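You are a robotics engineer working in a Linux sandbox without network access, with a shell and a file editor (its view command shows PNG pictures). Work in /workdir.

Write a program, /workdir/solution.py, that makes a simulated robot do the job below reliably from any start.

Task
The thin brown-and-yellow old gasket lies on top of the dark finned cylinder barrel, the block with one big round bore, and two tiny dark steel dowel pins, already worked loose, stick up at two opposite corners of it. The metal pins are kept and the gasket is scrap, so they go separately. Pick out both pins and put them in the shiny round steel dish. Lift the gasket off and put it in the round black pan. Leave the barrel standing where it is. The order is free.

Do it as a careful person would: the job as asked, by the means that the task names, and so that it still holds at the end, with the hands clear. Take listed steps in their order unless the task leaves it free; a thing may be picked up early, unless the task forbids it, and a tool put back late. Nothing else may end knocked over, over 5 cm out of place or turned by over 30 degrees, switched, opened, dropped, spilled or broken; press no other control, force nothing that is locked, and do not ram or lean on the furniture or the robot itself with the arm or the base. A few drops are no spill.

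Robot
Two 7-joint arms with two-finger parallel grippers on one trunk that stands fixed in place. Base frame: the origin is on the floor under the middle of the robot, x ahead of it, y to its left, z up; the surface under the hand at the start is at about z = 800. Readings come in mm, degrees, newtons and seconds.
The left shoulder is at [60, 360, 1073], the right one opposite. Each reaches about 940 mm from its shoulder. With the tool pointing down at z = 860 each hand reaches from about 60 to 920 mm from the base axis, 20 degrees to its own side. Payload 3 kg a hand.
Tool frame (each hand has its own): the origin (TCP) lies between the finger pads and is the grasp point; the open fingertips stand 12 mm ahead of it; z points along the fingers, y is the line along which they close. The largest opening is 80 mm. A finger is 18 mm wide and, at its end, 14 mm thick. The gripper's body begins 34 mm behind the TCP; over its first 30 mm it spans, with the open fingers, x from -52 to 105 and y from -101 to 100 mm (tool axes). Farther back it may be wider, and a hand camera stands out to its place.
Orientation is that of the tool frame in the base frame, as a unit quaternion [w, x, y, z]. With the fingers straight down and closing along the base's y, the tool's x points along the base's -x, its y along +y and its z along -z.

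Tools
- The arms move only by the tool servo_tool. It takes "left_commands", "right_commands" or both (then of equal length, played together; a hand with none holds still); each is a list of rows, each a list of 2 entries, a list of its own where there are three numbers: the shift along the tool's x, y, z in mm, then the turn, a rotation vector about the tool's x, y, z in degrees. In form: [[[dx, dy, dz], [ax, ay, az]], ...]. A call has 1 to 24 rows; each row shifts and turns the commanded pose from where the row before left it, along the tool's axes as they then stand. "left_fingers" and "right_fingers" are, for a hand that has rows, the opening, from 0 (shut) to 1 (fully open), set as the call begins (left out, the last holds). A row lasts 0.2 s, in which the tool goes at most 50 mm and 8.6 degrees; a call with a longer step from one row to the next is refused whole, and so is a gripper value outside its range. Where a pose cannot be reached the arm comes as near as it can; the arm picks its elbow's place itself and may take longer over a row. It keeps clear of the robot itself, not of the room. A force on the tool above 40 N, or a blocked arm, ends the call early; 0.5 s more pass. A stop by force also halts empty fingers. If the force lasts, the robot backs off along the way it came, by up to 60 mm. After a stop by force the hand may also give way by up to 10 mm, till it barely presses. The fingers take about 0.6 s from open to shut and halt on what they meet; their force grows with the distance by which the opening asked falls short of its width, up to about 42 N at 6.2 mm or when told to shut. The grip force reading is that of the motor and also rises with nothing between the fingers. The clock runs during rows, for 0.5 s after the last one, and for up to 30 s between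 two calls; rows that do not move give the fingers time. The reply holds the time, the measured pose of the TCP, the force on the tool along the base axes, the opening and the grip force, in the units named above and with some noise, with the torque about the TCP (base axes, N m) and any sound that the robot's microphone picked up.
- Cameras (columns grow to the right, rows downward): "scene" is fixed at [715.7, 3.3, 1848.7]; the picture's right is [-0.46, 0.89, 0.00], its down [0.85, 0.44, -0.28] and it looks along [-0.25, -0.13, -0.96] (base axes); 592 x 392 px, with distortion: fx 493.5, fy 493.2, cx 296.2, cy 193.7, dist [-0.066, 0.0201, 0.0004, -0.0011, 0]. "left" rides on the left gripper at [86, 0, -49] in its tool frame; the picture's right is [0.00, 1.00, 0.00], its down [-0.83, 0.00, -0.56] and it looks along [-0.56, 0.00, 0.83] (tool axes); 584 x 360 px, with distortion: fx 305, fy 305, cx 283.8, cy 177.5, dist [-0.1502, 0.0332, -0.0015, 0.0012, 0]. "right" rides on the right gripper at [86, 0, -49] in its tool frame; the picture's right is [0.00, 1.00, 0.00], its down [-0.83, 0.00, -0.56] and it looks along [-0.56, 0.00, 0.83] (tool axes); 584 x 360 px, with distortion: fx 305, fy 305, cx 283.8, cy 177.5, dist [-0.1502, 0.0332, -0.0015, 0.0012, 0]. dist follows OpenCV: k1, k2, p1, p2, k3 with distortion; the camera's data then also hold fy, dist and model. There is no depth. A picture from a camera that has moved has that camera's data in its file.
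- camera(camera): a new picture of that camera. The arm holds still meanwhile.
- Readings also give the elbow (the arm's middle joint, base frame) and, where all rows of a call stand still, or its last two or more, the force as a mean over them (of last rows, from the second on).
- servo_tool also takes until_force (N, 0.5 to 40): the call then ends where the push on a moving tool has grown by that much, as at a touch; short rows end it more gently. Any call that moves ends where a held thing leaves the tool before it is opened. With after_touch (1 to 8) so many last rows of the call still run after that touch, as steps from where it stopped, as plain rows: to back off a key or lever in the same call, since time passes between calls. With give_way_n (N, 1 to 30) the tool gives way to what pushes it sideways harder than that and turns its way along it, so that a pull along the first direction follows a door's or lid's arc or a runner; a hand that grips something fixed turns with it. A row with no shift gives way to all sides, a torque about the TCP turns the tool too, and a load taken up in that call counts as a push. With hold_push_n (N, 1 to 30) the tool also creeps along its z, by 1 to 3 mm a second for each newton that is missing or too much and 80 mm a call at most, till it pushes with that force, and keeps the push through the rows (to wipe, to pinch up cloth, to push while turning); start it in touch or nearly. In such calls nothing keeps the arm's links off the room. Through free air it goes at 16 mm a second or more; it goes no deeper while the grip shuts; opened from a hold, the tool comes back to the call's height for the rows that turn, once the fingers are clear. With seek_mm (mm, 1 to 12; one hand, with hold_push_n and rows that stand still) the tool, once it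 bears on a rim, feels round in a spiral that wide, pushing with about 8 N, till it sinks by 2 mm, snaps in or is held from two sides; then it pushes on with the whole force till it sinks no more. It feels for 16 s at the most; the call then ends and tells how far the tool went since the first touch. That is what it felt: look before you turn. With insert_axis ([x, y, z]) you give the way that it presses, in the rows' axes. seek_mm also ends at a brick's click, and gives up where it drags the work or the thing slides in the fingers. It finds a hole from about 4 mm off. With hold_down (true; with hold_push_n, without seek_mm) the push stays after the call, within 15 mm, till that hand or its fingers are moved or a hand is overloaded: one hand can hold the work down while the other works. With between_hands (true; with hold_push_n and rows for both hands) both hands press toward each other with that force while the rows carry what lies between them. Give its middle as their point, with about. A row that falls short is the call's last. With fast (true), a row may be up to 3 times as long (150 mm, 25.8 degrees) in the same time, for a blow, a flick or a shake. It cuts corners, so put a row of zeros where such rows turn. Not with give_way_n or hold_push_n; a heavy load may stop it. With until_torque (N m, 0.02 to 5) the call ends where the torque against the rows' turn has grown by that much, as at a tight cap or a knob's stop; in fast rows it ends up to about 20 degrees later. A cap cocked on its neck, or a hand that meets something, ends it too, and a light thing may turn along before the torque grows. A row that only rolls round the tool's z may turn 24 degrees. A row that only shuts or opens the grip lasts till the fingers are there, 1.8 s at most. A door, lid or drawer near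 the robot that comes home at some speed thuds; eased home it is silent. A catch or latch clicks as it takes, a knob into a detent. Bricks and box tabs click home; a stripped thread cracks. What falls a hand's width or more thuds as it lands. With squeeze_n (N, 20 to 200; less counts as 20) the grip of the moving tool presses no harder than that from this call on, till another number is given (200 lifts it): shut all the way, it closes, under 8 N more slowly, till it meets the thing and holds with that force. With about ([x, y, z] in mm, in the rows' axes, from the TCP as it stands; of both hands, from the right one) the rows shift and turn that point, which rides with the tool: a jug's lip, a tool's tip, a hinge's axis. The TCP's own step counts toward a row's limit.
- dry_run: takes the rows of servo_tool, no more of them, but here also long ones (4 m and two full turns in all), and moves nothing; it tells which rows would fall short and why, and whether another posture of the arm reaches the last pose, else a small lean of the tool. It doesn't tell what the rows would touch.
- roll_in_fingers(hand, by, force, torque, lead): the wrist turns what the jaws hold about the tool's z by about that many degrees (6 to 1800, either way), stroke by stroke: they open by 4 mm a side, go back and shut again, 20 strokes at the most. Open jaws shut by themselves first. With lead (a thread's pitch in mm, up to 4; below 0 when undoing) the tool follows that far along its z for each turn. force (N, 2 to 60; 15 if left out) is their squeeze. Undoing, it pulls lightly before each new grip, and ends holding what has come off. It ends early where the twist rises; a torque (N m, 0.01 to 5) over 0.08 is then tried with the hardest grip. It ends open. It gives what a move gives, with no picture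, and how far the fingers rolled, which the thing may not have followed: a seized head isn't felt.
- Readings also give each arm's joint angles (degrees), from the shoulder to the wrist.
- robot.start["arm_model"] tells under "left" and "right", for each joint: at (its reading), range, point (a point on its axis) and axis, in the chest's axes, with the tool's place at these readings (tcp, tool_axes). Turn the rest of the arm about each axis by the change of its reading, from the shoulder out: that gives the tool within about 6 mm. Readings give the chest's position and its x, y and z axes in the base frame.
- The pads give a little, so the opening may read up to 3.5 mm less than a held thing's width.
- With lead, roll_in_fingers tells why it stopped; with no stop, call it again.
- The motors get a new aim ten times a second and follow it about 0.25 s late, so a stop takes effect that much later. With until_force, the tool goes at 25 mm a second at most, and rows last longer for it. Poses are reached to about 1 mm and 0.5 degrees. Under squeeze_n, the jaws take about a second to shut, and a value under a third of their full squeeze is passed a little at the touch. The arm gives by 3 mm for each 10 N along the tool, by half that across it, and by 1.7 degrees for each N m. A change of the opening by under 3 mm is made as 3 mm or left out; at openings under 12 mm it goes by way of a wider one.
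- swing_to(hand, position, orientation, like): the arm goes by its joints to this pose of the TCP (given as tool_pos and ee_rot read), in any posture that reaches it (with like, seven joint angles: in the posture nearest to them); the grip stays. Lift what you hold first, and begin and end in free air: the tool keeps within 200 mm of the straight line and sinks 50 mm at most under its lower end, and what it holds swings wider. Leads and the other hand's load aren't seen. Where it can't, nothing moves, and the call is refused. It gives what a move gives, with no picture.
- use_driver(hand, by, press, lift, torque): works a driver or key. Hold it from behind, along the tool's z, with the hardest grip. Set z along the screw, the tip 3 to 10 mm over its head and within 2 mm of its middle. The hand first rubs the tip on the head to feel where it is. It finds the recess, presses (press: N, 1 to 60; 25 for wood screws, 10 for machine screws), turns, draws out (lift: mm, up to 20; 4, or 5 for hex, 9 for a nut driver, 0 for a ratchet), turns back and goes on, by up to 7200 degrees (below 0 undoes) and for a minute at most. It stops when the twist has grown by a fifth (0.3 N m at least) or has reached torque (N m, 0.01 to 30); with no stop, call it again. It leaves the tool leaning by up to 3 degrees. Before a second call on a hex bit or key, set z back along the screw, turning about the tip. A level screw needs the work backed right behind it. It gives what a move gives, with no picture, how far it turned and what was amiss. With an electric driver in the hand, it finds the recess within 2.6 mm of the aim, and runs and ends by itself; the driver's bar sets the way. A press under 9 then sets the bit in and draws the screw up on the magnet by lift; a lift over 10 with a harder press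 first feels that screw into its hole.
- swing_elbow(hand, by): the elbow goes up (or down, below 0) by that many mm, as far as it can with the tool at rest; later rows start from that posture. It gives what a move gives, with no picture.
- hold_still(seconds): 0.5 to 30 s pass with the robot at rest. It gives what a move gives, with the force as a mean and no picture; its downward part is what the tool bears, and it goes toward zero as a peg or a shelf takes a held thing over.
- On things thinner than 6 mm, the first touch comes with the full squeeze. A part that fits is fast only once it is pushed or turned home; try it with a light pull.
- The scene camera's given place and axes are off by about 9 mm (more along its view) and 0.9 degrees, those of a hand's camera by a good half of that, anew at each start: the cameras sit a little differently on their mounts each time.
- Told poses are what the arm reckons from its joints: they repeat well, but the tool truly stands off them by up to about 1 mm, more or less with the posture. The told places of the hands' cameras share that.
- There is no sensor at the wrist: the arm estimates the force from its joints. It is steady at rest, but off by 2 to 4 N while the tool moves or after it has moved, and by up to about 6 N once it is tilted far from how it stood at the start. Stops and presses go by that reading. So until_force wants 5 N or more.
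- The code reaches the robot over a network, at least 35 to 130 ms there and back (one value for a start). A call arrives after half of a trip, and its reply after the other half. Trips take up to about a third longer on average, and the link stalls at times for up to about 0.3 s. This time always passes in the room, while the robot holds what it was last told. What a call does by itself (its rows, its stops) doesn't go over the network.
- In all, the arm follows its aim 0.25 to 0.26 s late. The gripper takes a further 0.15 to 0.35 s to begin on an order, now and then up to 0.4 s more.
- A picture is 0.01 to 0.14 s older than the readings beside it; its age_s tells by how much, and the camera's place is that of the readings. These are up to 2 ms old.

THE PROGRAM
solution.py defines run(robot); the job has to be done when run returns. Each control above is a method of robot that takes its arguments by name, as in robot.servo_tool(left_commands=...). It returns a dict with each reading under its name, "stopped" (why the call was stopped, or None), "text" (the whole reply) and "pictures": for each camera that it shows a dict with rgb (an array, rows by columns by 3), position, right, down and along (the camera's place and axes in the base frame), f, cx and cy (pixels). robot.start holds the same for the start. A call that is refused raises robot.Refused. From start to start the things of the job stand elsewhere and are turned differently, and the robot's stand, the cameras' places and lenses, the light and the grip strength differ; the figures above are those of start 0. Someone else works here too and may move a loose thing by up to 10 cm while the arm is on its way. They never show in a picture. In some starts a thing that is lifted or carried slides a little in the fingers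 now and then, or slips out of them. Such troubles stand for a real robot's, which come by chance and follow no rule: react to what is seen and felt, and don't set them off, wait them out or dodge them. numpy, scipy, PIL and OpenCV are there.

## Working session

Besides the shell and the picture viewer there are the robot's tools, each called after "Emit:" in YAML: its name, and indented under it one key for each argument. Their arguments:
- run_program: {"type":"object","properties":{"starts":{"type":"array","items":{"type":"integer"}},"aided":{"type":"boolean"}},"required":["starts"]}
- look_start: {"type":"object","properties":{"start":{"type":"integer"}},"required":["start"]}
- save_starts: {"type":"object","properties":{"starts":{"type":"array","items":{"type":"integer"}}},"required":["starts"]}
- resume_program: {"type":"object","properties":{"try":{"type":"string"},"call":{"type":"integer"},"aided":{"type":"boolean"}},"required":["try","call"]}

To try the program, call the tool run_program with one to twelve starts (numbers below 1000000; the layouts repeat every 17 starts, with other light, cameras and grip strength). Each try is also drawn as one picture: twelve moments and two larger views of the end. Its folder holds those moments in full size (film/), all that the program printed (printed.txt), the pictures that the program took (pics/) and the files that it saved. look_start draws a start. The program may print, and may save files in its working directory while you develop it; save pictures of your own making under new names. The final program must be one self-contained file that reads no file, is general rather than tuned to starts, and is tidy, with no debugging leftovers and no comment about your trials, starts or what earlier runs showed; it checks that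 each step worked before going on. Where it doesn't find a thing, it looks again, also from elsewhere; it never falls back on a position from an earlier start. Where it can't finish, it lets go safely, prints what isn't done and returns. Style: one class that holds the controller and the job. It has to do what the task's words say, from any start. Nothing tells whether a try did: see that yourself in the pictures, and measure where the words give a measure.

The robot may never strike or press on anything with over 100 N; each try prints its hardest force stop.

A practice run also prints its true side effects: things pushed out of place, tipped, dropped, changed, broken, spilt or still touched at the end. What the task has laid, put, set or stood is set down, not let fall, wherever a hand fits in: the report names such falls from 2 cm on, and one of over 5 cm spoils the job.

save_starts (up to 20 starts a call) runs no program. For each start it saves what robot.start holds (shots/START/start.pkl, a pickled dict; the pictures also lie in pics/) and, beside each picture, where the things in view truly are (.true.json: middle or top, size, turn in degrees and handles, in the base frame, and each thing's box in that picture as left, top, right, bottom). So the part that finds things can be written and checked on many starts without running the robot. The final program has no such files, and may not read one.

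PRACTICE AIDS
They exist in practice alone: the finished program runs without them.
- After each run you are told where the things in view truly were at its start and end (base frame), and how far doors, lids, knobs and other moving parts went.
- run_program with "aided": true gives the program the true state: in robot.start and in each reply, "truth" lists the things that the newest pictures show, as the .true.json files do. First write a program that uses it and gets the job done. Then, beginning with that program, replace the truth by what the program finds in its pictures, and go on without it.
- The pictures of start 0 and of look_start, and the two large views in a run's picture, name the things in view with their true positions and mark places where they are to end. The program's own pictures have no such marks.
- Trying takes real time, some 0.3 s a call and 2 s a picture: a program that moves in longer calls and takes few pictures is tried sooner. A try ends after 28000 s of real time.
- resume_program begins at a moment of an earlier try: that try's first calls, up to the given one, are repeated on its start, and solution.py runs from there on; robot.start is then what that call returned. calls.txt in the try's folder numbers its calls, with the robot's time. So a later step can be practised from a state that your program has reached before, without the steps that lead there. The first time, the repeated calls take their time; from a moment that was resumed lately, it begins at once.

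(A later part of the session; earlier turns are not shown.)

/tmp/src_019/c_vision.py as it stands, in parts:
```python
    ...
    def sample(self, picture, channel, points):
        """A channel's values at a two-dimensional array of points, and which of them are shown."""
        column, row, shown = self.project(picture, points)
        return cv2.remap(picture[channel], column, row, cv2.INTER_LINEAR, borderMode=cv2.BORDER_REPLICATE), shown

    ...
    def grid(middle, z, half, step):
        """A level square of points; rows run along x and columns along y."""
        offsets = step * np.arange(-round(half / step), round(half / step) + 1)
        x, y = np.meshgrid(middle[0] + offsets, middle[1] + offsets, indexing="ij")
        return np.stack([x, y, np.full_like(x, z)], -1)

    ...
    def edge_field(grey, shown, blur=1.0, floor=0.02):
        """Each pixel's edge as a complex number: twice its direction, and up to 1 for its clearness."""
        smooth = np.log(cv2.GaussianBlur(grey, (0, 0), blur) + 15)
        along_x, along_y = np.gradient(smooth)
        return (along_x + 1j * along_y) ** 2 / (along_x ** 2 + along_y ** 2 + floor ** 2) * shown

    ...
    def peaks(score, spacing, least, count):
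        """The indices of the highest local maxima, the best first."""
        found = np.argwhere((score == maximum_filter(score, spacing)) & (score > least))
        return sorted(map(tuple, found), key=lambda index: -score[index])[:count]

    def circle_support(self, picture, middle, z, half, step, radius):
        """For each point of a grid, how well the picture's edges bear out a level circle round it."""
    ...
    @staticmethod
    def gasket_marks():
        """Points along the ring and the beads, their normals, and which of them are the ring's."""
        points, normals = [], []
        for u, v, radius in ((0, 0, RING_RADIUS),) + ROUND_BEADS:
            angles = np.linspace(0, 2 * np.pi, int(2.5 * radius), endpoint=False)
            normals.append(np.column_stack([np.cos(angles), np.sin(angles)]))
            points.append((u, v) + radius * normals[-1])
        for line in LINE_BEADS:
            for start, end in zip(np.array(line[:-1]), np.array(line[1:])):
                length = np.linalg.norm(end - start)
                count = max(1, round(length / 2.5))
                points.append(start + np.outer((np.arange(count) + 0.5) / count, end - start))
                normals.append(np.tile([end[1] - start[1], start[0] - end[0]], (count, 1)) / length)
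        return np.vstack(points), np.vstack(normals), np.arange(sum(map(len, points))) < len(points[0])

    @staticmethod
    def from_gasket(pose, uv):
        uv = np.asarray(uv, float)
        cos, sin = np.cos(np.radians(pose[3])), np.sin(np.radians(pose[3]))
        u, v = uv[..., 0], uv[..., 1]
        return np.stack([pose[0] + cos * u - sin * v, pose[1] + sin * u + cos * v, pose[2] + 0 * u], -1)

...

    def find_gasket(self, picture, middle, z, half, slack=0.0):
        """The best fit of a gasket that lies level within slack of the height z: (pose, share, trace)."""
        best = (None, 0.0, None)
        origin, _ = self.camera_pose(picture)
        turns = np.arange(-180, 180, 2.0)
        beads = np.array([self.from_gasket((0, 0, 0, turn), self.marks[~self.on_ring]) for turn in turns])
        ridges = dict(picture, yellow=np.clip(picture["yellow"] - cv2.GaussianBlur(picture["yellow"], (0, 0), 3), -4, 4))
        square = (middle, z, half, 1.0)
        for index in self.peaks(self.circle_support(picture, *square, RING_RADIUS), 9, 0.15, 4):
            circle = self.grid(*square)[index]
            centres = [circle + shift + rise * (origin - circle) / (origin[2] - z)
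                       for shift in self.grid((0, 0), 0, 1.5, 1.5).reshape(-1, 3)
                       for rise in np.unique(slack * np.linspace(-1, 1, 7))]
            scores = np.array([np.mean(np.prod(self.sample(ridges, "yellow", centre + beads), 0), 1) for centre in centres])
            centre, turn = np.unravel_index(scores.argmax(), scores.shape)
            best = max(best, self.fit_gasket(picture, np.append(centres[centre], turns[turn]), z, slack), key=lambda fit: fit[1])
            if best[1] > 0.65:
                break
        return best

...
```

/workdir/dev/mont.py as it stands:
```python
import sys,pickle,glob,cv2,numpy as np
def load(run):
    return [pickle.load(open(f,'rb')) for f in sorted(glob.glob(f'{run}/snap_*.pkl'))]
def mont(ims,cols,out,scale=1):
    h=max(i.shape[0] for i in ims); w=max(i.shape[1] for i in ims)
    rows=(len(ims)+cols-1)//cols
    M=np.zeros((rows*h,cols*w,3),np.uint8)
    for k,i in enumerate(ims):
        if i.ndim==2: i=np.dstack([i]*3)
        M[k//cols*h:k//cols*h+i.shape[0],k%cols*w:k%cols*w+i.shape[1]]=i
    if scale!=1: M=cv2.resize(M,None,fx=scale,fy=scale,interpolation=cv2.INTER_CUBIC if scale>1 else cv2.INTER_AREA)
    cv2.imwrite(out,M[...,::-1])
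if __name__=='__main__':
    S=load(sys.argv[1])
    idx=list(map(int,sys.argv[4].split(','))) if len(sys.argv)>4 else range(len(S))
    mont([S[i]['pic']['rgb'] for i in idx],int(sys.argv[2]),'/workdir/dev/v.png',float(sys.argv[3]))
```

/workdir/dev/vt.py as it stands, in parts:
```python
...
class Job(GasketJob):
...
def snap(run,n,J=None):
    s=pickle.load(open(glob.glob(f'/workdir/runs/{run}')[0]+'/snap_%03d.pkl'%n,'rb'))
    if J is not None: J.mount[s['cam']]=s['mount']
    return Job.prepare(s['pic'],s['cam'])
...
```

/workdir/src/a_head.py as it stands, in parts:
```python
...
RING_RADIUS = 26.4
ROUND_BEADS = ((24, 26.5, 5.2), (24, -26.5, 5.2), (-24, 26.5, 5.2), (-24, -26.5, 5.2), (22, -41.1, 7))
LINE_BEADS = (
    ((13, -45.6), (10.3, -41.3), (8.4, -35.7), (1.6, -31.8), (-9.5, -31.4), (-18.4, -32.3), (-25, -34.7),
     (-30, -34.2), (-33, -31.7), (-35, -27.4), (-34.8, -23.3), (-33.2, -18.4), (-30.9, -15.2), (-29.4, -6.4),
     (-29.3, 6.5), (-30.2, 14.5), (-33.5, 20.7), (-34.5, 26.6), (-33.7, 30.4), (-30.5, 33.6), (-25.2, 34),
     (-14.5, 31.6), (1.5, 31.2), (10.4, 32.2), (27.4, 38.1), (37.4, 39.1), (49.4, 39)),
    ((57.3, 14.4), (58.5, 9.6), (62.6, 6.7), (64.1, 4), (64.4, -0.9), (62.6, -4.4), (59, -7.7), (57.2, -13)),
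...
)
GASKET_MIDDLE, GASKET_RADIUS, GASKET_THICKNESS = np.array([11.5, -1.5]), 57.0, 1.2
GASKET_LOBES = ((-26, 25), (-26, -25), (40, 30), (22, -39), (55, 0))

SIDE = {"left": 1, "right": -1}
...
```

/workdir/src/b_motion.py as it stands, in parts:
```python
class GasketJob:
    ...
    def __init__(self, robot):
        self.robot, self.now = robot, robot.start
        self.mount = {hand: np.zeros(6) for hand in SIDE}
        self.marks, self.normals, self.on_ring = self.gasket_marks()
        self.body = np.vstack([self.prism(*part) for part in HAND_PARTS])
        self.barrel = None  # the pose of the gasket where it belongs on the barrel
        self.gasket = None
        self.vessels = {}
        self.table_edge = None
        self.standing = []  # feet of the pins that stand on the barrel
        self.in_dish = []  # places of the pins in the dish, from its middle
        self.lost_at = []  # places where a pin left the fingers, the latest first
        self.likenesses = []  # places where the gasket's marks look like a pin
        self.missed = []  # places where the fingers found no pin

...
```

```bash
cd /workdir; cat src/f_gasket.py; cat dev/trace.py dev/e14.py dev/vt.py dev/sum.sh dev/drops.py
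```

```text
    # ------------------------------------------------------------------ the gasket

    def holds_gasket(self, hand):
        """Whether the shut fingers stand apart by the gasket's thickness, in the mean of several readings."""
        widths = []
        for _ in range(3):
            self.play(hand, [STILL])
            widths.append(self.now[f"{hand}_grip_width"])
        return 0.55 < np.mean(widths) < 4

    def drag_gasket(self, hand, heading, length):
        """Drags the gasket under two fingertips on its ring, and finds it again. Gives the height it was felt at."""
        way, felt = length * self.level(heading), None
        misalignment = lambda yaw: abs((yaw - heading + 90) % 180 - 90)
        for yaw, offset, tight in ((yaw, offset, tight) for tight in (False, True) for offset in (20, 0, -20)
                                   for yaw in sorted(self.yaws(hand, heading, 15), key=misalignment)):
            axes = self.pointing_down(yaw)
            position = self.gasket[:3] + FINGER_TIP * UP - np.copysign(1, axes[:, 0] @ way) * offset * axes[:, 0]
            hover, stages = (position + 25 * UP, axes), [(position + share * way, axes) for share in (0, 0.5, 1)]
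            if (all(self.has_room(pose, DRAG_OPENING, tight) for pose in stages)
                    and self.reaches(hand, self.way_over(hand, hover) + stages)):
                break
        else:
            self.park(hand)
            return None
        if self.travel(hand, hover, DRAG_OPENING) and abs(self.lower(hand, position, 7)[1]) < 6:
            count = min(int(np.ceil(length / 1.5)), 20)
            self.play(hand, [STILL] * 4 + [[(way @ axes / count).tolist(), [0, 0, 0]]] * count, hold_push_n=9)
            felt = self.pose(hand)[0][2] - FINGER_TIP
        self.shift(hand, 40 * UP)
        if not self.see_gasket(hand, self.gasket[:3] + way / 2, 60 + length / 2):
            raise RuntimeError("the gasket is lost from sight")
        return felt

    def grip_pose(self, hand, spot, heading, slope):
        """The pose at which the fingers close on both faces of a spot, the upper one just over it."""
        axes, wedge = self.pointing_ahead(hand, heading, slope), 17 * np.tan(np.radians(slope)) + 1
        upper_tip = spot + 10.5 * self.level(heading) + 3 * UP
        return upper_tip - FINGER_TIP * axes[:, 2] - SIDE[hand] * axes[:, 1] * wedge / 2, axes

    def slide_needed(self, edge, spot, heading):
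        """How far a spot of the gasket has yet to go over an edge for the lower finger to stay off that."""
        tips = spot + 10.5 * self.level(heading) + np.outer((-9, 9), self.level(heading + 90))
        return -np.min(self.beyond(edge, tips))

    def gasket_grips(self, hand, edge, gasket):
        """The lobes, headings and slopes by which the hand has room to take a gasket once it overhangs an edge."""
        outmost = lambda lobe: self.beyond(edge, self.from_gasket(gasket, lobe))
        lobes = [lobe for lobe in GASKET_LOBES if outmost(lobe) > max(map(outmost, GASKET_LOBES)) - 6]
        for slope, askew, lobe in product((30, 40), (0, -14, 14, -28, 28, -42, 42), lobes[::SIDE[hand]]):
            heading, spot = edge[0] + 180 + askew * SIDE[hand], self.from_gasket(gasket, lobe)
            spot += self.level(edge[0]) * self.slide_needed(edge, spot, heading)
            position, axes = self.grip_pose(hand, spot, heading, slope)
            off_bearing = (SIDE[hand] * (heading - self.bearing(hand, position)) + 180) % 360 - 180
            if -70 < off_bearing < 110 and all(self.gap((position - back * self.level(heading), axes), self.body, 8.0) > 8
                                               for back in (0, 25)):
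                yield lobe, heading, slope

    def slide_over(self, hand, edge, lobe, heading):
        """Drags the gasket until a lobe overhangs an edge enough. Gives where that lobe then is."""
        height = self.gasket[2]
        for _ in range(8):
            spot = self.from_gasket(self.gasket, lobe)
            needed = self.slide_needed(edge, spot, heading)
            if needed < 2:
                return np.append(spot[:2], height)
            height = self.drag_gasket(hand, edge[0], min(needed + 1, 40)) or height
        raise RuntimeError("the gasket does not slide over the edge")

    def bring_to_table_edge(self, hand):
        """Drags the gasket round the other things to where the hand can come at the table's edge."""
        edge = self.table_edge
        goals = np.array([(0, SIDE[hand] * y, TABLE) for y in range(-100, 101, 20)])
        goals -= np.outer(self.beyond(edge, goals) + GASKET_RADIUS, self.level(edge[0]))

        def cost(way):
            path = self.points_along(way, 10)
            rubbing = sum(self.relief(path, GASKET_RADIUS + margin) > TABLE for margin in (-20, -8, 4, 16))
            astray = (self.beyond(edge, path) > 5 - GASKET_RADIUS) | (path[:, 0] > self.barrel[0] + 50)
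            return (1 + rubbing ** 3 + 20 * astray)[1:] @ np.linalg.norm(np.diff(path, axis=0), axis=1)

        for _ in range(14):
            start = np.append(self.from_gasket(self.gasket, GASKET_MIDDLE)[:2], TABLE)
            if abs(start[1]) < 110 and self.beyond(edge, start) > -GASKET_RADIUS - 15:
                return
            corners = [[]] + [[start + radius * self.level(heading)] for radius in (40, 90, 160) for heading in range(0, 360, 15)]
            way = min(([start, *corner, goal] for corner in corners for goal in goals), key=cost)
            leg = way[1] - start
            self.drag_gasket(hand, np.degrees(np.arctan2(leg[1], leg[0])), min(np.linalg.norm(leg), 80))
        raise RuntimeError("the gasket cannot be brought to the table's edge")

    def line_up(self, hand, poses):
        """Swings to above the first pose in a posture from which the arm can go through all of them."""
        above = (np.append(poses[0][0][:2], SWING_HEIGHT), poses[0][1])
        return any(self.swing(hand, above, posture) and self.reaches(hand, poses) for posture in AHEAD_POSTURES)

    def pinch_gasket(self, hand, pose, heading):
        """Reaches round the overhanging edge, shuts and lifts. Lets go where it was, if nothing is felt."""
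        position, axes = pose
        before, lifted = (position - 25 * self.level(heading), axes), (position - 105 * axes[2, 2] * UP, axes)
        if not self.line_up(hand, [before, pose, lifted]):
            return False
        if (self.follow(hand, [(before[0] + 40 * UP, axes)], opening=GASKET_OPENING)
                and self.follow(hand, [before], 5.0, until_force=8)):
            self.follow(hand, [pose], 3.0, until_force=6)
            if np.linalg.norm(self.pose(hand)[0] - position) < 6:
                self.grip(hand, 0)
                self.follow(hand, [lifted], 4.0)
                if self.holds_gasket(hand):
                    return True
                self.follow(hand, [pose], 4.0, until_force=6)
                self.grip(hand, GASKET_OPENING)
            self.shift(hand, -25 * self.level(heading), 5.0)
        return False

    def take_gasket(self, hand):
        """Takes the gasket at an edge of what it lies on. Gives where its middle then is in the tool's frame."""
        if self.gasket[2] < self.barrel[2] - 20:
            self.see_table_edge(hand)
            self.bring_to_table_edge(hand)
            edges = [self.table_edge]
        else:
            corners = self.from_gasket(self.barrel, BARREL_BOX)
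            edges = [(outward, np.max(corners @ self.level(outward))) for outward in self.barrel[3] + np.array([180, 90, -90, 0])]
        for attempt in range(5):
            grips = [(edge, *grip) for edge in edges for grip in self.gasket_grips(hand, edge, self.gasket)]
            if not grips:
                break
            edge, lobe, heading, slope = grips[attempt // 2 % len(grips)]
            spot = self.slide_over(hand, edge, lobe, heading)
            position, axes = self.grip_pose(hand, spot, heading, slope)
            if self.pinch_gasket(hand, (position, axes), heading):
                middle = self.from_gasket(self.gasket, GASKET_MIDDLE) - spot
                return np.array([middle @ axes[:, 0], 0, middle @ self.level(heading) + FINGER_TIP - 10.5])
            self.park(hand)
            if not self.see_gasket(hand, self.gasket):
                break
        raise RuntimeError("the gasket cannot be gripped")

    def laying_poses(self, hand, middle):
        """Poses at which the held gasket's far edge meets the pan's floor near the wall, the easiest first."""
        floor = self.floor("pan") + UP
        for slope in (54, 62, 70):
            for off_bearing in (40, 25, 55, 10, 70, -5, -20, 85, -35):
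                heading = self.bearing(hand, floor) + off_bearing * SIDE[hand]
                axes = self.pointing_ahead(hand, heading, slope)
                pose = (floor + 48 * self.level(heading) - axes @ (middle + (0, 0, GASKET_RADIUS)), axes)
                if self.has_room(pose, FULL_OPENING):
                    yield pose

    def lay_gasket(self, hand, middle):
        """Stands the gasket's far edge in the pan and lets it down over the lower finger."""
        for attempt in range(7):
            position = self.pose(hand)[0]
            high = self.barrel[2] + 10 + middle[2] + GASKET_RADIUS
            for pose in self.laying_poses(hand, middle):
                way = [(np.append(position[:2], high), self.pose(hand)[1]), (np.append(pose[0][:2], high), pose[1])]
                if self.reaches(hand, way + [pose, (pose[0] - 15 * pose[1][:, 2], pose[1])]):
                    break
            else:
                pose = next(self.laying_poses(hand, middle), None)
                if pose is None or not self.line_up(hand, [pose]):
                    break
                continue
            ready = self.follow(hand, way, 16.0) and (attempt > 3 or self.vessel_stays(hand, "pan"))
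            if not self.holds_gasket(hand):
                return
            if ready:
                self.follow(hand, [(pose[0] + 15 * UP, pose[1])], 5.0, until_force=6)
                self.follow(hand, [pose], 2.0, until_force=5)
                if np.linalg.norm(self.pose(hand)[0] - pose[0]) < 12:
                    for opening in (40.0, FULL_OPENING):
                        self.grip(hand, opening)
                    self.shift(hand, -15 * pose[1][:, 2], 3.0)
                    self.shift(hand, 90 * UP)
                    return
        raise RuntimeError("the gasket cannot be laid in the pan")

    def gasket_in_pan(self, hand):
        if not self.see_vessel(hand, "pan"):
            raise RuntimeError("the pan is gone")
        floor = self.floor("pan") + UP
        return (self.see_gasket(hand, floor, 45, slack=8)
                and np.linalg.norm(self.from_gasket(self.gasket, GASKET_MIDDLE)[:2] - floor[:2]) < 35)

    def move_gasket(self, hand):
        self.work_with(hand)
        self.see_vessel(hand, "pan")
        self.inspect_barrel(hand)
        for _ in range(4):
            self.lay_gasket(hand, self.take_gasket(hand))
            left_at = self.pose(hand)[0]
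            self.park(hand)
            if self.gasket_in_pan(hand):
                return
            if not self.seek_gasket(hand, left_at):
                break
        raise RuntimeError("the gasket is not seen in the pan")

    # ------------------------------------------------------------------ the job

    def let_go(self, hand):
        """Sets what the hand may hold down on whatever is under it, and parks the hand."""
        if 0.55 < self.now[f"{hand}_grip_width"] < PIN_LENGTH + 3:
            position, axes = self.pose(hand)
            self.follow(hand, [(np.append(position[:2], TABLE + FINGER_TIP), axes)], 4.0, until_force=6)
            self.shift(hand, 2.5 * UP)
            self.grip(hand, 40.0)
            self.shift(hand, 60 * UP)
        self.park(hand)

    def attempt(self, what, step, *arguments):
        """Does a step. Where it fails, says what is not done."""
        try:
            step(*arguments)
            return True
        except (RuntimeError, self.robot.Refused) as trouble:
            print(f"Not done: {what} ({trouble}).")
            return False

    def run(self):
        if self.attempt("the pins and the gasket are still on the barrel", self.survey):
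            dish_is_right = self.vessels["dish"][1] < self.vessels["pan"][1]
            pin_hand, gasket_hand = ("right", "left") if dish_is_right else ("left", "right")
            if self.attempt("not both pins are in the dish", self.move_pins, pin_hand):
                print("Both pins are in the dish.")
            self.attempt(f"the {pin_hand} hand is not clear", self.let_go, pin_hand)
            if self.standing:
                print("Not done: the gasket is not in the pan (a pin still stands on it).")
            elif self.attempt("the gasket is not in the pan", self.move_gasket, gasket_hand):
                print("The gasket is in the pan.")
        for hand in SIDE:
            self.attempt(f"the {hand} hand is not clear", self.let_go, hand)


def run(robot):
    GasketJob(robot).run()


# ---- dev tracing
import functools, time as _time, traceback as _tb
_LOG = open('log.txt', 'w'); _D = [0]
def _f(a):
    if isinstance(a, dict): return 'pic' if 'rgb' in a else '{}'
    if isinstance(a, np.ndarray): return str(np.round(a, 1).tolist()) if a.size <= 6 else ('z' + str(np.round(a[:, 2], 2).tolist()) if a.shape == (3, 3) else 'arr%d' % len(a))
    if isinstance(a, (list, tuple)): return '(' + ','.join(_f(x) for x in (a if len(a) < 7 else list(a[:3]) + ['..%d' % len(a)] + [a[-1]])) + ')'
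    if isinstance(a, (float, np.floating)): return '%.2f' % a
    return str(a)
def _wrap(name):
    fn = getattr(GasketJob, name)
    @functools.wraps(fn)
    def w(self, *a, **k):
        short = name in ('follow', 'grip', 'reaches', 'find_pins', 'find_gasket', 'find_vessel', 'calibrate', 'picture', 'bore_hints')
        args = ' '.join(_f(x) for x in ((a[0], a[1][-1]) + a[2:] if name in ('follow', 'reaches') else a))
        if not short: _LOG.write('  ' * _D[0] + f'> {name} {args}\n')
        _D[0] += 1; t0 = _time.process_time()
        try: r = fn(self, *a, **k)
        except Exception as e:
            _LOG.write('  ' * _D[0] + f'! {name} {e!r}\n'); _LOG.flush(); raise
        finally: _D[0] -= 1
        ex = ''
        if name in ('follow', 'grip', 'swing'):
            h = a[0]; n = self.now
            ex = f" | t{n['t']} p{n[h+'_tool_pos']} F{n[h+'_contact_force']} w{n[h+'_grip_width']} {(n['stopped'] or '')[31:62]}" + (f" q{[int(x) for x in n[h+'_joint angles']]}" if name != 'grip' else '')
        if name == 'picture':
            self._n = getattr(self, '_n', 0) + 1; ex = ' #%d' % self._n
            import pickle; pickle.dump(dict(pic={k: v for k, v in r.items() if k not in ('grey', 'yellow')}, cam=a[0], mount=self.mount[a[0]], tag=''), open('snap_%03d.pkl' % self._n, 'wb'))
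        if name == 'calibrate': ex = ' mount ' + _f(self.mount[a[0][0]['camera']]); args = ''
        rr = r[:2] if name == 'find_gasket' else r[:4] if name == 'find_pins' else r
        if not (name == 'reaches' and r): _LOG.write('  ' * _D[0] + (f'{name} {args} -> ' if short else f'< {name} ') + _f(rr) + ex + (' cpu%.1f' % (_time.process_time() - t0) if name.startswith('find') else '') + '\n')
        _LOG.flush()
        return r
    setattr(GasketJob, name, w)
for _n in '''follow grip reaches swing lower picture survey see_vessel vessel_stays see_gasket inspect_barrel find_pins find_gasket find_vessel bore_hints calibrate
 pin_on_barrel dish_is_full stray_pin take_next_pin pick_pin dish_pose carry_pin place_pin move_pins holds_gasket slide_over drag_gasket bring_to_table_edge see_table_edge find_table_edge seek_gasket line_up pinch_gasket take_gasket lay_gasket gasket_in_pan move_gasket let_go'''.split():
    if hasattr(GasketJob, _n): _wrap(_n)

def run(robot):
    J = GasketJob(robot)
    J.barrel = np.array([629.5, 48.2, 889.1, 0.5]); J.vessels = {'dish': np.array([453., -293, 841]), 'pan': np.array([524., 442, 853])}
    J.mount['left'] = np.array([0.2, 2.5, 2.8, 0.2, -0.2, -0.1])
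    at = J.pose("left")[0]; J.park("left")
    print(J.seek_gasket("left", at))
    J.lay_gasket("left", J.take_gasket("left")); J.park("left"); print(J.gasket_in_pan("left"))
import sys,glob,time,pickle,os; sys.path.insert(0,'/workdir/dev')
from mont import load,mont
src=''.join(open(f).read() for f in sorted(glob.glob('/workdir/src/[a-z]_*.py')))
exec(compile(src,'src','exec'))
class _R: start={}
class Job(GasketJob):
    def __init__(self):
        GasketJob.__init__(self,_R); self.mount['scene']=np.zeros(6)
def things(s,name):
    t=s['truth']; t=t.get('things',t) if isinstance(t,dict) else t
    return [u for u in t if name in u['name']]
def gtruth(s):
    t=things(s,'gasket')
    if not t: return None
    t=t[0]; a=t['yaw']+90
    p=Job.from_gasket([*t['centre'],a],[-14.6,5.4]); return np.r_[p[:2],t['foot_top_z'][1],a]
def snap(run,n,J=None):
    s=pickle.load(open(glob.glob(f'/workdir/runs/{run}')[0]+'/snap_%03d.pkl'%n,'rb'))
    if J is not None: J.mount[s['cam']]=s['mount']
    return Job.prepare(s['pic'],s['cam'])
def draw(J,p,circles=(),points=()):
    im=np.ascontiguousarray(p['rgb']).copy()
    for c,r,col in circles:
        a=np.linspace(0,6.28,60); x,y,_=J.project(p,np.array(c,float)+r*np.stack([np.cos(a),np.sin(a),0*a],-1))
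        for u,v in zip(x,y): cv2.circle(im,(int(round(u)),int(round(v))),1,col,-1)
    for c,col in points:
        x,y,_=J.project(p,np.array([c],float)); cv2.circle(im,(int(x[0]),int(y[0])),12,col,1)
    return im
RUNS=sorted(glob.glob('/workdir/runs/011_*'))+['/workdir/runs/010_start%d'%k for k in (1,7,15)]
np.set_printoptions(precision=1,suppress=True,linewidth=200)
#!/bin/bash
for d in "$@"; do echo == $d; cut -c1-230 /workdir/runs/$d/log.txt | grep "left the\|> stray_pin\|< stray\|pick_pin False\|place_pin False\|pinch_gasket False\|^ *!\|follow.*False\|vessel_stays False\|see_vessel False\|see_gasket False\|line_up False\|swing False" | grep -v "changed by\|on the tool ch\|15.00 -> False"; done

import random
class T(GasketJob):
    tests = None
    def place_pin(self, hand):
        if self.tests is None:
            b = self.barrel; g = lambda u, v: np.append(self.from_gasket(b, (u, v))[:2], TABLE)
            r = random.Random(int(self.robot.start['pictures']['scene']['rgb'].sum()))
            a = lambda: self.level(r.uniform(0, 360))
            al = [('near', g(-45.5 - 19, r.uniform(-40, 40))), ('right', g(r.uniform(-30, 40), -56 - 19)), ('left', g(r.uniform(-30, 40), 52 + 19)),
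                  ('far', g(59.5 + 22, r.uniform(-40, 40))), ('dish', np.append(self.vessels['dish'][:2], TABLE) + 90 * a()),
                  ('pan', np.append(self.vessels['pan'][:2], TABLE) + 94 * self.level(r.uniform(-150, -30))), ('free', g(-150, -100))]
            r.shuffle(al); self.tests = al[:5]
        while self.tests:
            name, foot = self.tests.pop(0)
            ps = [p for p in islice(self.pin_poses(hand, foot, None), 200) if p[1][2, 2] > -0.93]
            for pos, axes in ps[:30]:
                if self.reaches(hand, self.way_over(hand, (pos + 12 * UP, axes))): break
            else:
                print('no pose for', name); continue
            self.shift(hand, 50 * UP)
            self.travel(hand, (pos + 30 * UP, axes)); self.follow(hand, [(pos + 10 * UP, axes)], 4.0, until_force=6)
            print('drop', name, np.round(foot), 't', self.now['t'], 'held', self.holds_pin(hand))
            self.grip(hand, 26); self.shift(hand, 60 * UP)
            return False
        return super().place_pin(hand)
    def pick_pin(self, hand, foot, turn):
        r = super().pick_pin(hand, foot, turn)
        y, p, _ = Rotation.from_matrix(self.pose(hand)[1] @ np.diag([-1, 1, -1])).as_euler('ZYX', degrees=True)
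        print('  pick', np.round(self.to_gasket(self.barrel, foot)), round(foot[2]), turn, r, self.now[hand + '_grip_width'], 'yaw', round(y), 'pitch', round(p))
        return r
    def move_gasket(self, hand): pass
def run(robot):
    T(robot).run()
```

```bash
cd /workdir; ls runs/026_start50; cut -c1-200 runs/026_start50/log.txt | grep -v "follow" | head -60; cat > /tmp/a.py <<'E'
exec(open('/workdir/dev/vt.py').read())
J=Job()
ims=[snap('026_start50',n,J)['rgb'] for n in (1,2,3,4,5,6)]
mont(ims,2,'v.png',1.5)
E
python3 /tmp/a.py
```

```text
calls.txt
film
film.png
log.txt
pics
printed.txt
snap_001.pkl
snap_002.pkl
snap_003.pkl
snap_004.pkl
snap_005.pkl
snap_006.pkl
snap_007.pkl
snap_008.pkl
snap_009.pkl
snap_010.pkl
solution.py
> swing left ([420.0, 470.0, 1150.0],z[0.0, -0.0, -1.0]) (0,-20,0,..7,0)
< swing True | t333.5 p[419.4, 470.4, 1150.4] F[1.3, 0.6, -1.5] w1.0  q[12, -36, -24, 138, -14, 75, -23]
> seek_gasket left [513.7, 375.0, 997.6]
  picture left -> pic #1
  find_gasket pic [513.7, 375.0, 997.6] 801.20 160 -> ([605.2, 428.3, 801.2, -139.9],0.29) cpu0.1
  find_gasket pic [513.7, 375.0, 997.6] 889.10 160 -> ([356.2, 349.2, 889.1, -89.3],0.25) cpu0.2
  picture left -> pic #2
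  find_gasket pic [513.7, 375.0, 997.6] 801.20 160 -> ([420.7, 534.8, 801.2, -86.2],0.39) cpu0.1
  find_gasket pic [513.7, 375.0, 997.6] 889.10 160 -> ([413.3, 428.3, 889.1, 71.5],0.30) cpu0.1
  picture left -> pic #3
  find_gasket pic [663.7, 375.0, 997.6] 801.20 160 -> ([609.5, 416.2, 801.2, -122.3],0.31) cpu0.1
  find_gasket pic [663.7, 375.0, 997.6] 889.10 160 -> ([506.7, 465.4, 889.1, -64.4],0.23) cpu0.1
  picture left -> pic #4
  find_gasket pic [513.7, 525.0, 997.6] 801.20 160 -> ([421.1, 535.4, 801.2, -87.3],0.53) cpu0.1
  > see_gasket left [421.1, 535.4, 801.2, -87.3]
    picture left -> pic #5
    find_gasket pic [421.1, 535.4, 801.2, -87.3] 801.20 60 0.00 -> ([420.7, 535.2, 801.2, -87.2],0.41) cpu0.1
    picture left -> pic #6
    find_gasket pic [421.1, 535.4, 801.2, -87.3] 801.20 60 0.00 -> ([419.6, 534.7, 801.2, -19.3],0.31) cpu0.1
  < see_gasket False
  find_gasket pic [513.7, 525.0, 997.6] 889.10 160 -> ([503.1, 434.1, 889.1, 71.6],0.34) cpu0.1
  picture left -> pic #7
  find_gasket pic [363.7, 375.0, 997.6] 801.20 160 -> ([420.4, 535.6, 801.2, -86.4],0.43) cpu0.1
  > see_gasket left [420.4, 535.6, 801.2, -86.4]
    picture left -> pic #8
    find_gasket pic [420.4, 535.6, 801.2, -86.4] 801.20 60 0.00 -> ([420.8, 535.2, 801.2, -87.6],0.41) cpu0.1
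    picture left -> pic #9
    find_gasket pic [420.4, 535.6, 801.2, -86.4] 801.20 60 0.00 -> ([420.3, 535.7, 801.2, -139.0],0.33) cpu0.1
  < see_gasket False
  find_gasket pic [363.7, 375.0, 997.6] 889.10 160 -> ([328.8, 470.1, 889.1, -87.7],0.34) cpu0.1
  picture left -> pic #10
  find_gasket pic [513.7, 225.0, 997.6] 801.20 160 -> ([355.3, 277.1, 801.2, -110.3],0.30) cpu0.1
  find_gasket pic [513.7, 225.0, 997.6] 889.10 160 -> ([372.4, 232.0, 889.1, -45.4],0.31) cpu0.1
< seek_gasket False
> take_gasket left
  ! take_gasket TypeError("'NoneType' object is not subscriptable")
```

View /workdir/v.png

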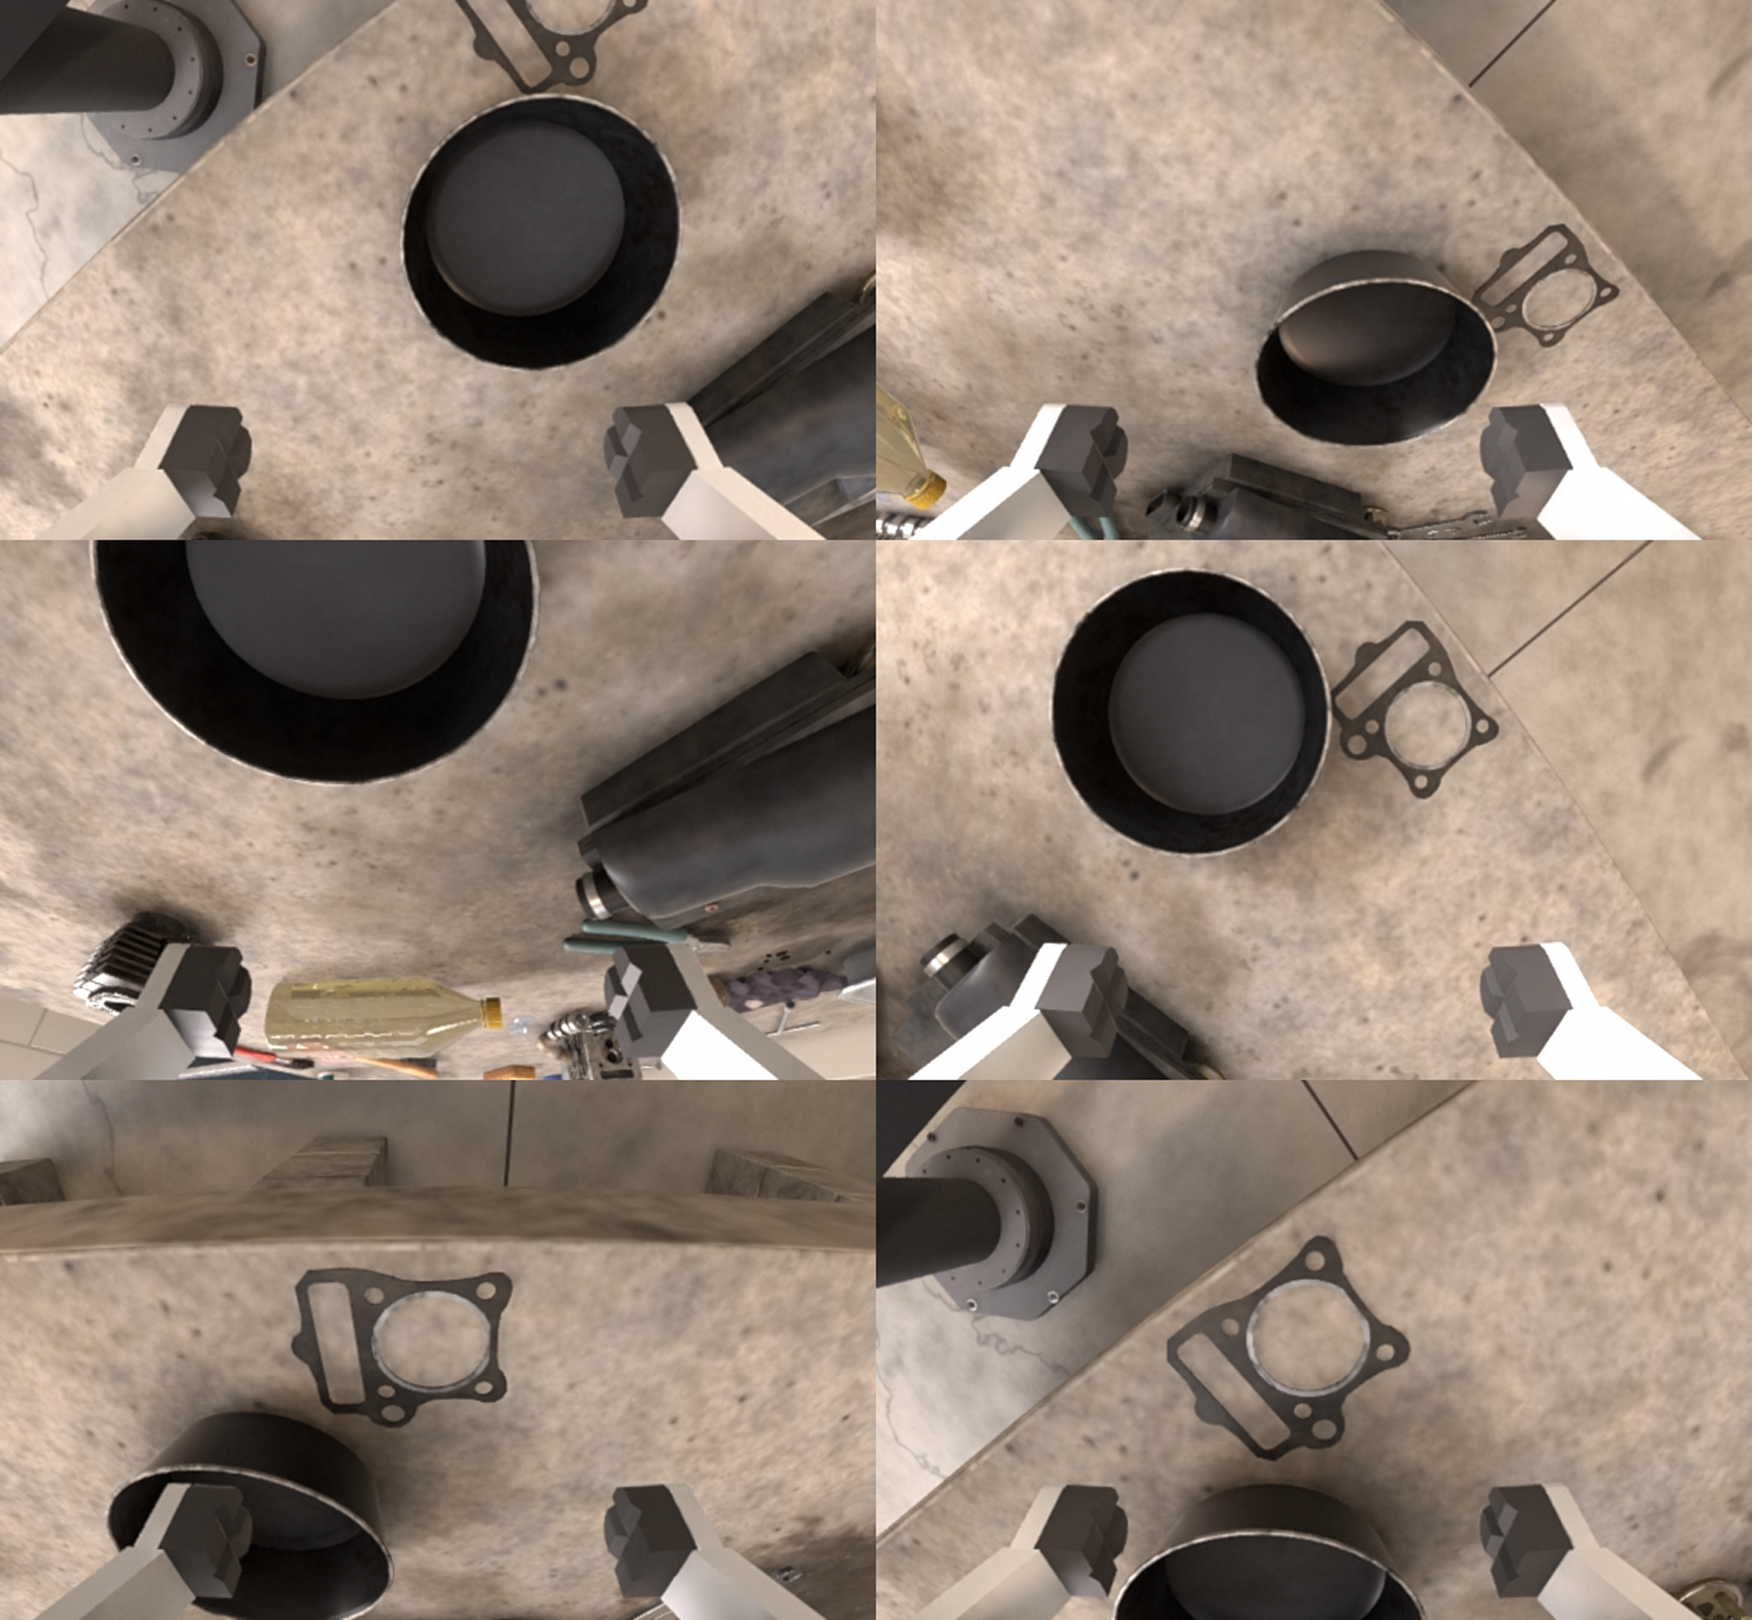

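```bash
cd /workdir; cat > /tmp/a.py <<'E'
exec(open('/workdir/dev/vt.py').read())
J=Job()
ims=[]
for n,pose in ((4,[421.1, 535.4, 801.2, -87.3]),(5,[420.7, 535.2, 801.2, -87.2])):
    p=snap('026_start50',n,J)
    uv=J.grid((10,0),0,65,0.15)[...,:2]
    pts=J.from_gasket(np.array(pose),uv*(1,1))
    g,_=J.sample(p,'grey',pts)
    m=(cv2.GaussianBlur(g,(0,0),2)<120).astype(np.uint8)
    cs,h=cv2.findContours(m,cv2.RETR_CCOMP,cv2.CHAIN_APPROX_NONE)
    im=cv2.cvtColor(g.astype(np.uint8),cv2.COLOR_GRAY2RGB)
    for c in sorted(cs,key=cv2.contourArea,reverse=True)[:4]:
        a=cv2.approxPolyDP(c,5,True)[:,0]
        print(n,cv2.contourArea(c)*.0225,[tuple(np.round(uv[y,x],0).astype(int).tolist()) for x,y in a])
        cv2.polylines(im,[a],True,(255,0,0),1)
    for mk in J.marks*(1,-1):
        cv2.circle(im,(int((mk[1]+65)/.15),int((mk[0]+55)/.15)),2,(255,255,0),-1)
    ims.append(im)
mont(ims,2,'v.png',1)
E
python3 /tmp/a.py
```

```text
4 8635.196249999999 [(-34, -32), (-31, -35), (-26, -35), (-13, -32), (3, -32), (11, -33), (28, -39), (51, -39), (58, -32), (59, -12), (60, -9), (65, -5), (66, 1), (60, 10), (58, 20), (59, 24), (64, 26), (64, 26), (51, 38), (75, 25), (75, 65), (30, 65), (36, 55), (49, 41), (49, 39), (42, 44), (33, 55), (27, 65), (3, 65), (-6, 59), (-6, 57), (0, 49), (0, 51), (4, 54), (6, 53), (10, 54), (11, 52), (11, 51), (8, 48), (6, 43), (7, 41), (5, 38), (6, 36), (3, 34), (-2, 33), (-18, 33), (-24, 35), (-30, 35), (-34, 32), (-36, 28), (-35, 21), (-32, 15), (-30, 7), (-31, -15), (-36, -27)]
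4 2326.15125 [(-25, -13), (-27, -9), (-26, 11), (-22, 17), (-19, 18), (-15, 23), (-11, 23), (-8, 26), (-5, 27), (-4, 25), (4, 25), (4, 27), (10, 26), (18, 20), (25, 11), (27, 0), (25, -4), (26, -10), (20, -19), (13, -24), (10, -25), (9, -24), (6, -27), (3, -27), (0, -28), (-11, -26), (-19, -21)]
4 828.8325 [(39, -33), (36, -32), (35, -30), (35, 11), (36, 14), (42, 16), (46, 13), (51, 13), (52, 12), (53, -28), (52, -31), (49, -33)]
4 51.1425 [(-29, 26), (-28, 28), (-26, 30), (-23, 30), (-20, 27), (-21, 24), (-24, 22), (-26, 23)]
5 9610.81875 [(-34, -33), (-31, -35), (-25, -36), (-17, -33), (3, -33), (10, -34), (15, -36), (30, -40), (51, -40), (58, -32), (59, -12), (60, -10), (64, -8), (66, -2), (66, 3), (60, 10), (59, 19), (60, 19), (63, 17), (70, 21), (75, 19), (75, 65), (-18, 65), (-20, 58), (-16, 55), (-16, 53), (-20, 57), (-23, 56), (-26, 57), (-31, 54), (-30, 52), (-26, 51), (-19, 45), (-12, 48), (-9, 43), (-10, 41), (-8, 40), (-8, 42), (-5, 39), (-5, 36), (0, 34), (-15, 33), (-26, 36), (-30, 36), (-35, 32), (-36, 29), (-36, 23), (-32, 14), (-30, -2), (-31, -15), (-34, -20), (-36, -27), (-36, -31)]
5 2129.02875 [(-26, -11), (-26, 0), (-25, 7), (-26, 8), (-26, 10), (-22, 18), (-21, 16), (-22, 13), (-18, 18), (-10, 22), (1, 24), (3, 23), (5, 21), (8, 22), (14, 19), (17, 16), (17, 13), (21, 12), (24, 5), (25, 7), (21, 16), (23, 14), (25, 10), (26, 5), (24, 2), (26, 0), (25, -3), (25, -10), (20, -19), (12, -24), (10, -25), (9, -23), (6, -27), (3, -26), (1, -28), (-11, -26), (-20, -19)]
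5 1771.25625 [(-55, -65), (75, -65), (75, -54), (66, -53), (60, -54), (49, -54), (46, -52), (36, -52), (38, -54), (6, -52), (7, -51), (23, -52), (16, -50), (-7, -50), (-9, -50), (-6, -51), (-7, -52), (-21, -49), (-31, -50), (-54, -48)]
5 725.5575 [(46, -34), (38, -33), (36, -32), (35, -30), (35, 9), (36, 12), (39, 13), (46, 10), (49, 4), (50, 3), (51, 5), (52, -30), (51, -32)]
```

View /workdir/v.png

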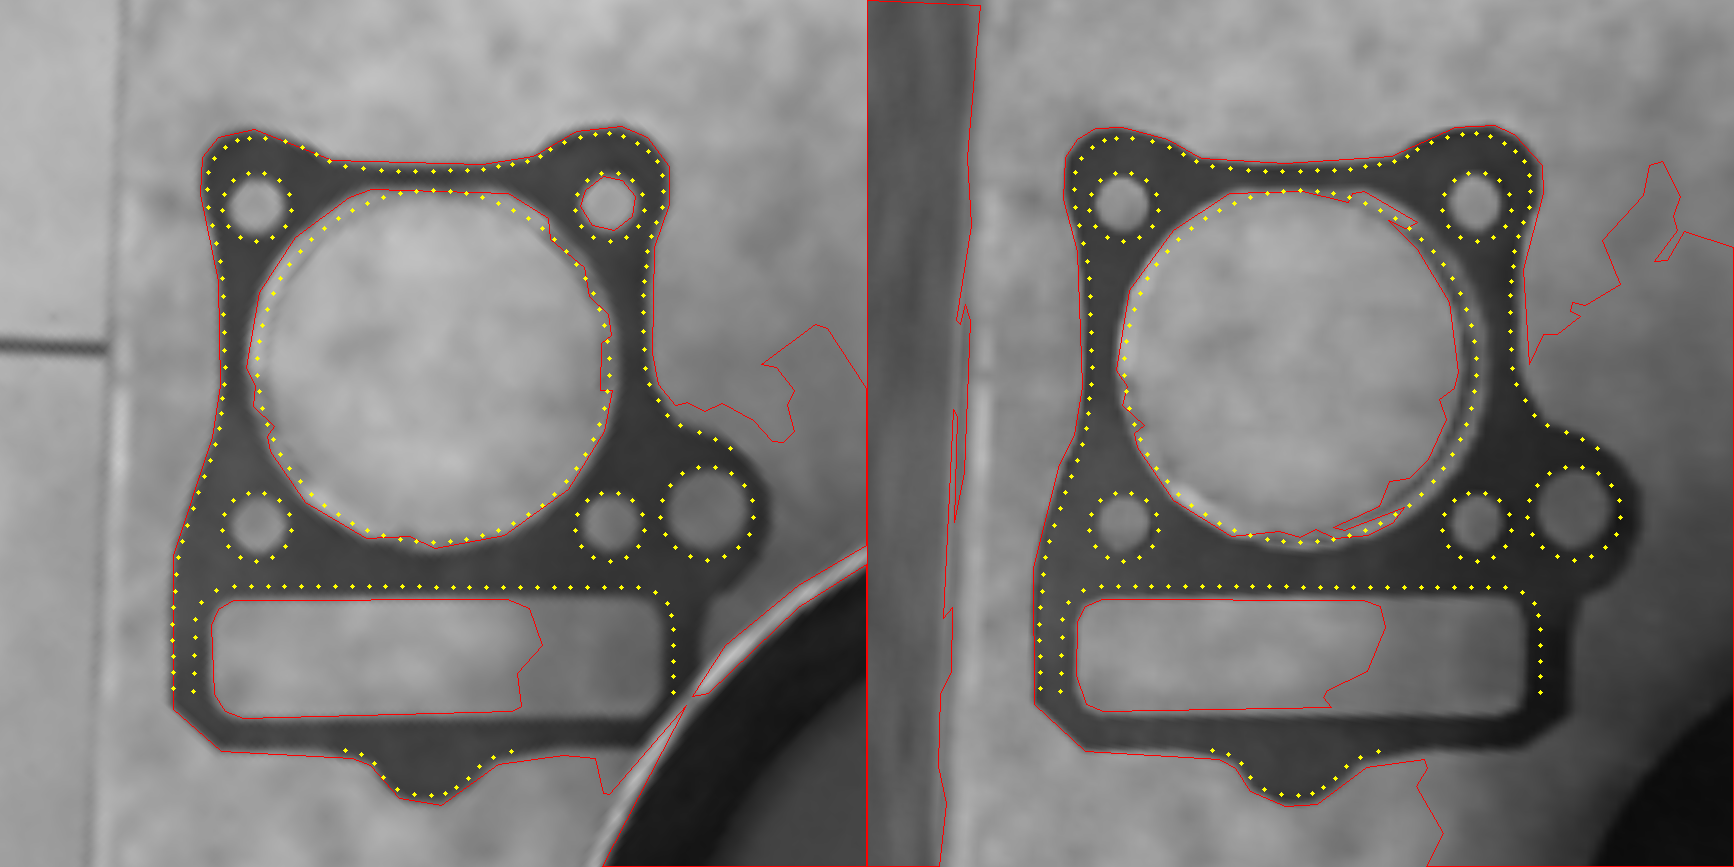

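```bash
cd /workdir; python3 - <<'E'
import re
def sub(f,a,b):
    s=open(f).read(); assert s.count(a)==1,(f,a,s.count(a)); open(f,'w').write(s.replace(a,b))
sub('src/a_head.py','''GASKET_MIDDLE, GASKET_RADIUS, GASKET_THICKNESS = np.array([11.5, -1.5]), 57.0, 1.2
GASKET_LOBES = ((-26, 25), (-26, -25), (40, 30), (22, -39), (55, 0))
''','''# What is alike on both faces: one half of the outline, the holes, and the lobes that the fingers can take.
HALF_OUTLINE = (((-30.3, 0), (-31, 14), (-36, 24), (-35, 31.5), (-30, 35.5), (-25, 35.5), (-14, 32.5), (4, 32.5)),
                ((35, 39.5), (51, 39.5), (58, 32), (58.5, 12), (66, 2)),
                ((35, 0), (35, 31), (37, 33.5), (50, 33.5), (52.5, 31), (52.5, 0)))
HOLES = ((0, 0, 27.7), (24, 26.5, 3.8), (24, -26.5, 3.8), (-24, 26.5, 3.8), (-24, -26.5, 3.8))
GASKET_LOBES = ((-26, 25), (-26, -25), (40, 30), (40, -30), (55, 0))
GASKET_MIDDLE, GASKET_RADIUS, GASKET_THICKNESS = np.array([11.5, -1.5]), 57.0, 1.2
''')
sub('src/a_head.py','''        self.marks, self.normals, self.on_ring = self.gasket_marks()
''','''        self.marks, self.normals = self.marks_along(((0, 0, RING_RADIUS),) + ROUND_BEADS, LINE_BEADS)
        self.on_ring = np.linalg.norm(self.marks, axis=1) < RING_RADIUS + 0.1
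''')
sub('src/c_vision.py','''    def gasket_marks():
        """Points along the ring and the beads, their normals, and which of them are the ring's."""
        points, normals = [], []
        for u, v, radius in ((0, 0, RING_RADIUS),) + ROUND_BEADS:
''','''    def marks_along(circles, lines):
        """Points along circles and lines of the gasket, and their normals."""
        points, normals = [], []
        for u, v, radius in circles:
''')
sub('src/c_vision.py','''        for line in LINE_BEADS:
''','''        for line in lines:
''')
sub('src/c_vision.py','''        return np.vstack(points), np.vstack(normals), np.arange(sum(map(len, points))) < len(points[0])
''','''        return np.vstack(points), np.vstack(normals)
''')
sub('src/c_vision.py','''    def find_gasket(self, picture, middle, z, half, slack=0.0):
''','''    def rings(self, picture, middle, z, half):
        """The middles of the clearest circles of the ring's size at the height z."""
        square = (middle, z, half, 1.0)
        support = self.circle_support(picture, *square, RING_RADIUS)
        return [self.grid(*square)[index] for index in self.peaks(support, 9, 0.15, 4)]

    def find_outline(self, picture, middle, z, half):
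        """The pose at which the gasket's outline shows best, whichever face is up, and how clearly it does."""
        best = (None, 0.0)
        marks, normals = self.marks_along(HOLES, [np.multiply(line, (1, side)) for line in HALF_OUTLINE for side in (1, -1)])
        shifts = self.grid((0, 0), 0, 3, 1).reshape(-1, 1, 3)
        for circle in self.rings(picture, middle, z, half):
            field = self.edge_field(*self.sample(picture, "grey", self.grid(circle, z, 75, 1.0)))
            for turn in np.arange(-180, 180, 2.0):
                rows, columns, _ = np.round(shifts + self.from_gasket((75, 75, 0, turn), marks)).astype(int).T
                across = np.angle(normals @ (1, 1j)) + np.radians(turn)
                clearness = (np.exp(-2j * across) @ field[rows, columns]).real / len(marks)
                if clearness.max() > best[1]:
                    best = (np.append(circle + shifts[clearness.argmax(), 0], turn), clearness.max())
        return best

    def find_gasket(self, picture, middle, z, half, slack=0.0):
''')
sub('src/c_vision.py','''        square = (middle, z, half, 1.0)
        for index in self.peaks(self.circle_support(picture, *square, RING_RADIUS), 9, 0.15, 4):
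            circle = self.grid(*square)[index]
            centres''','''        for circle in self.rings(picture, middle, z, half):
            centres''')
E
cat > /tmp/a.py <<'E'
exec(open('/workdir/dev/vt.py').read())
J=Job(); print(J.on_ring.sum(), int(2.5*26.4), len(J.marks))
for run,ns,mid in (('026_start50',range(1,11),(480,450)),('025_start50',range(1,9),(511,248))):
  for n in ns:
    try: p=snap(run,n,J)
    except Exception as e: continue
    t=time.time(); r=J.find_outline(p,mid,801.2,160); t=time.time()-t
    f=J.find_gasket(p,mid,801.2,160)
    print(run,n,r[0],round(r[1],2),round(t,2),'|',f[0],round(f[1],2))
E
python3 /tmp/a.py
```

```text
66 66 271Traceback (most recent call last):
  File "<stdin>", line 14, in <module>
  File "<stdin>", line 3, in sub
AssertionError: ('src/a_head.py', '        self.marks, self.normals, self.on_ring = self.gasket_marks()\n', 0)
Traceback (most recent call last):
  File "/tmp/a.py", line 7, in <module>
    t=time.time(); r=J.find_outline(p,mid,801.2,160); t=time.time()-t
                     ^^^^^^^^^^^^^^
AttributeError: 'Job' object has no attribute 'find_outline'
```

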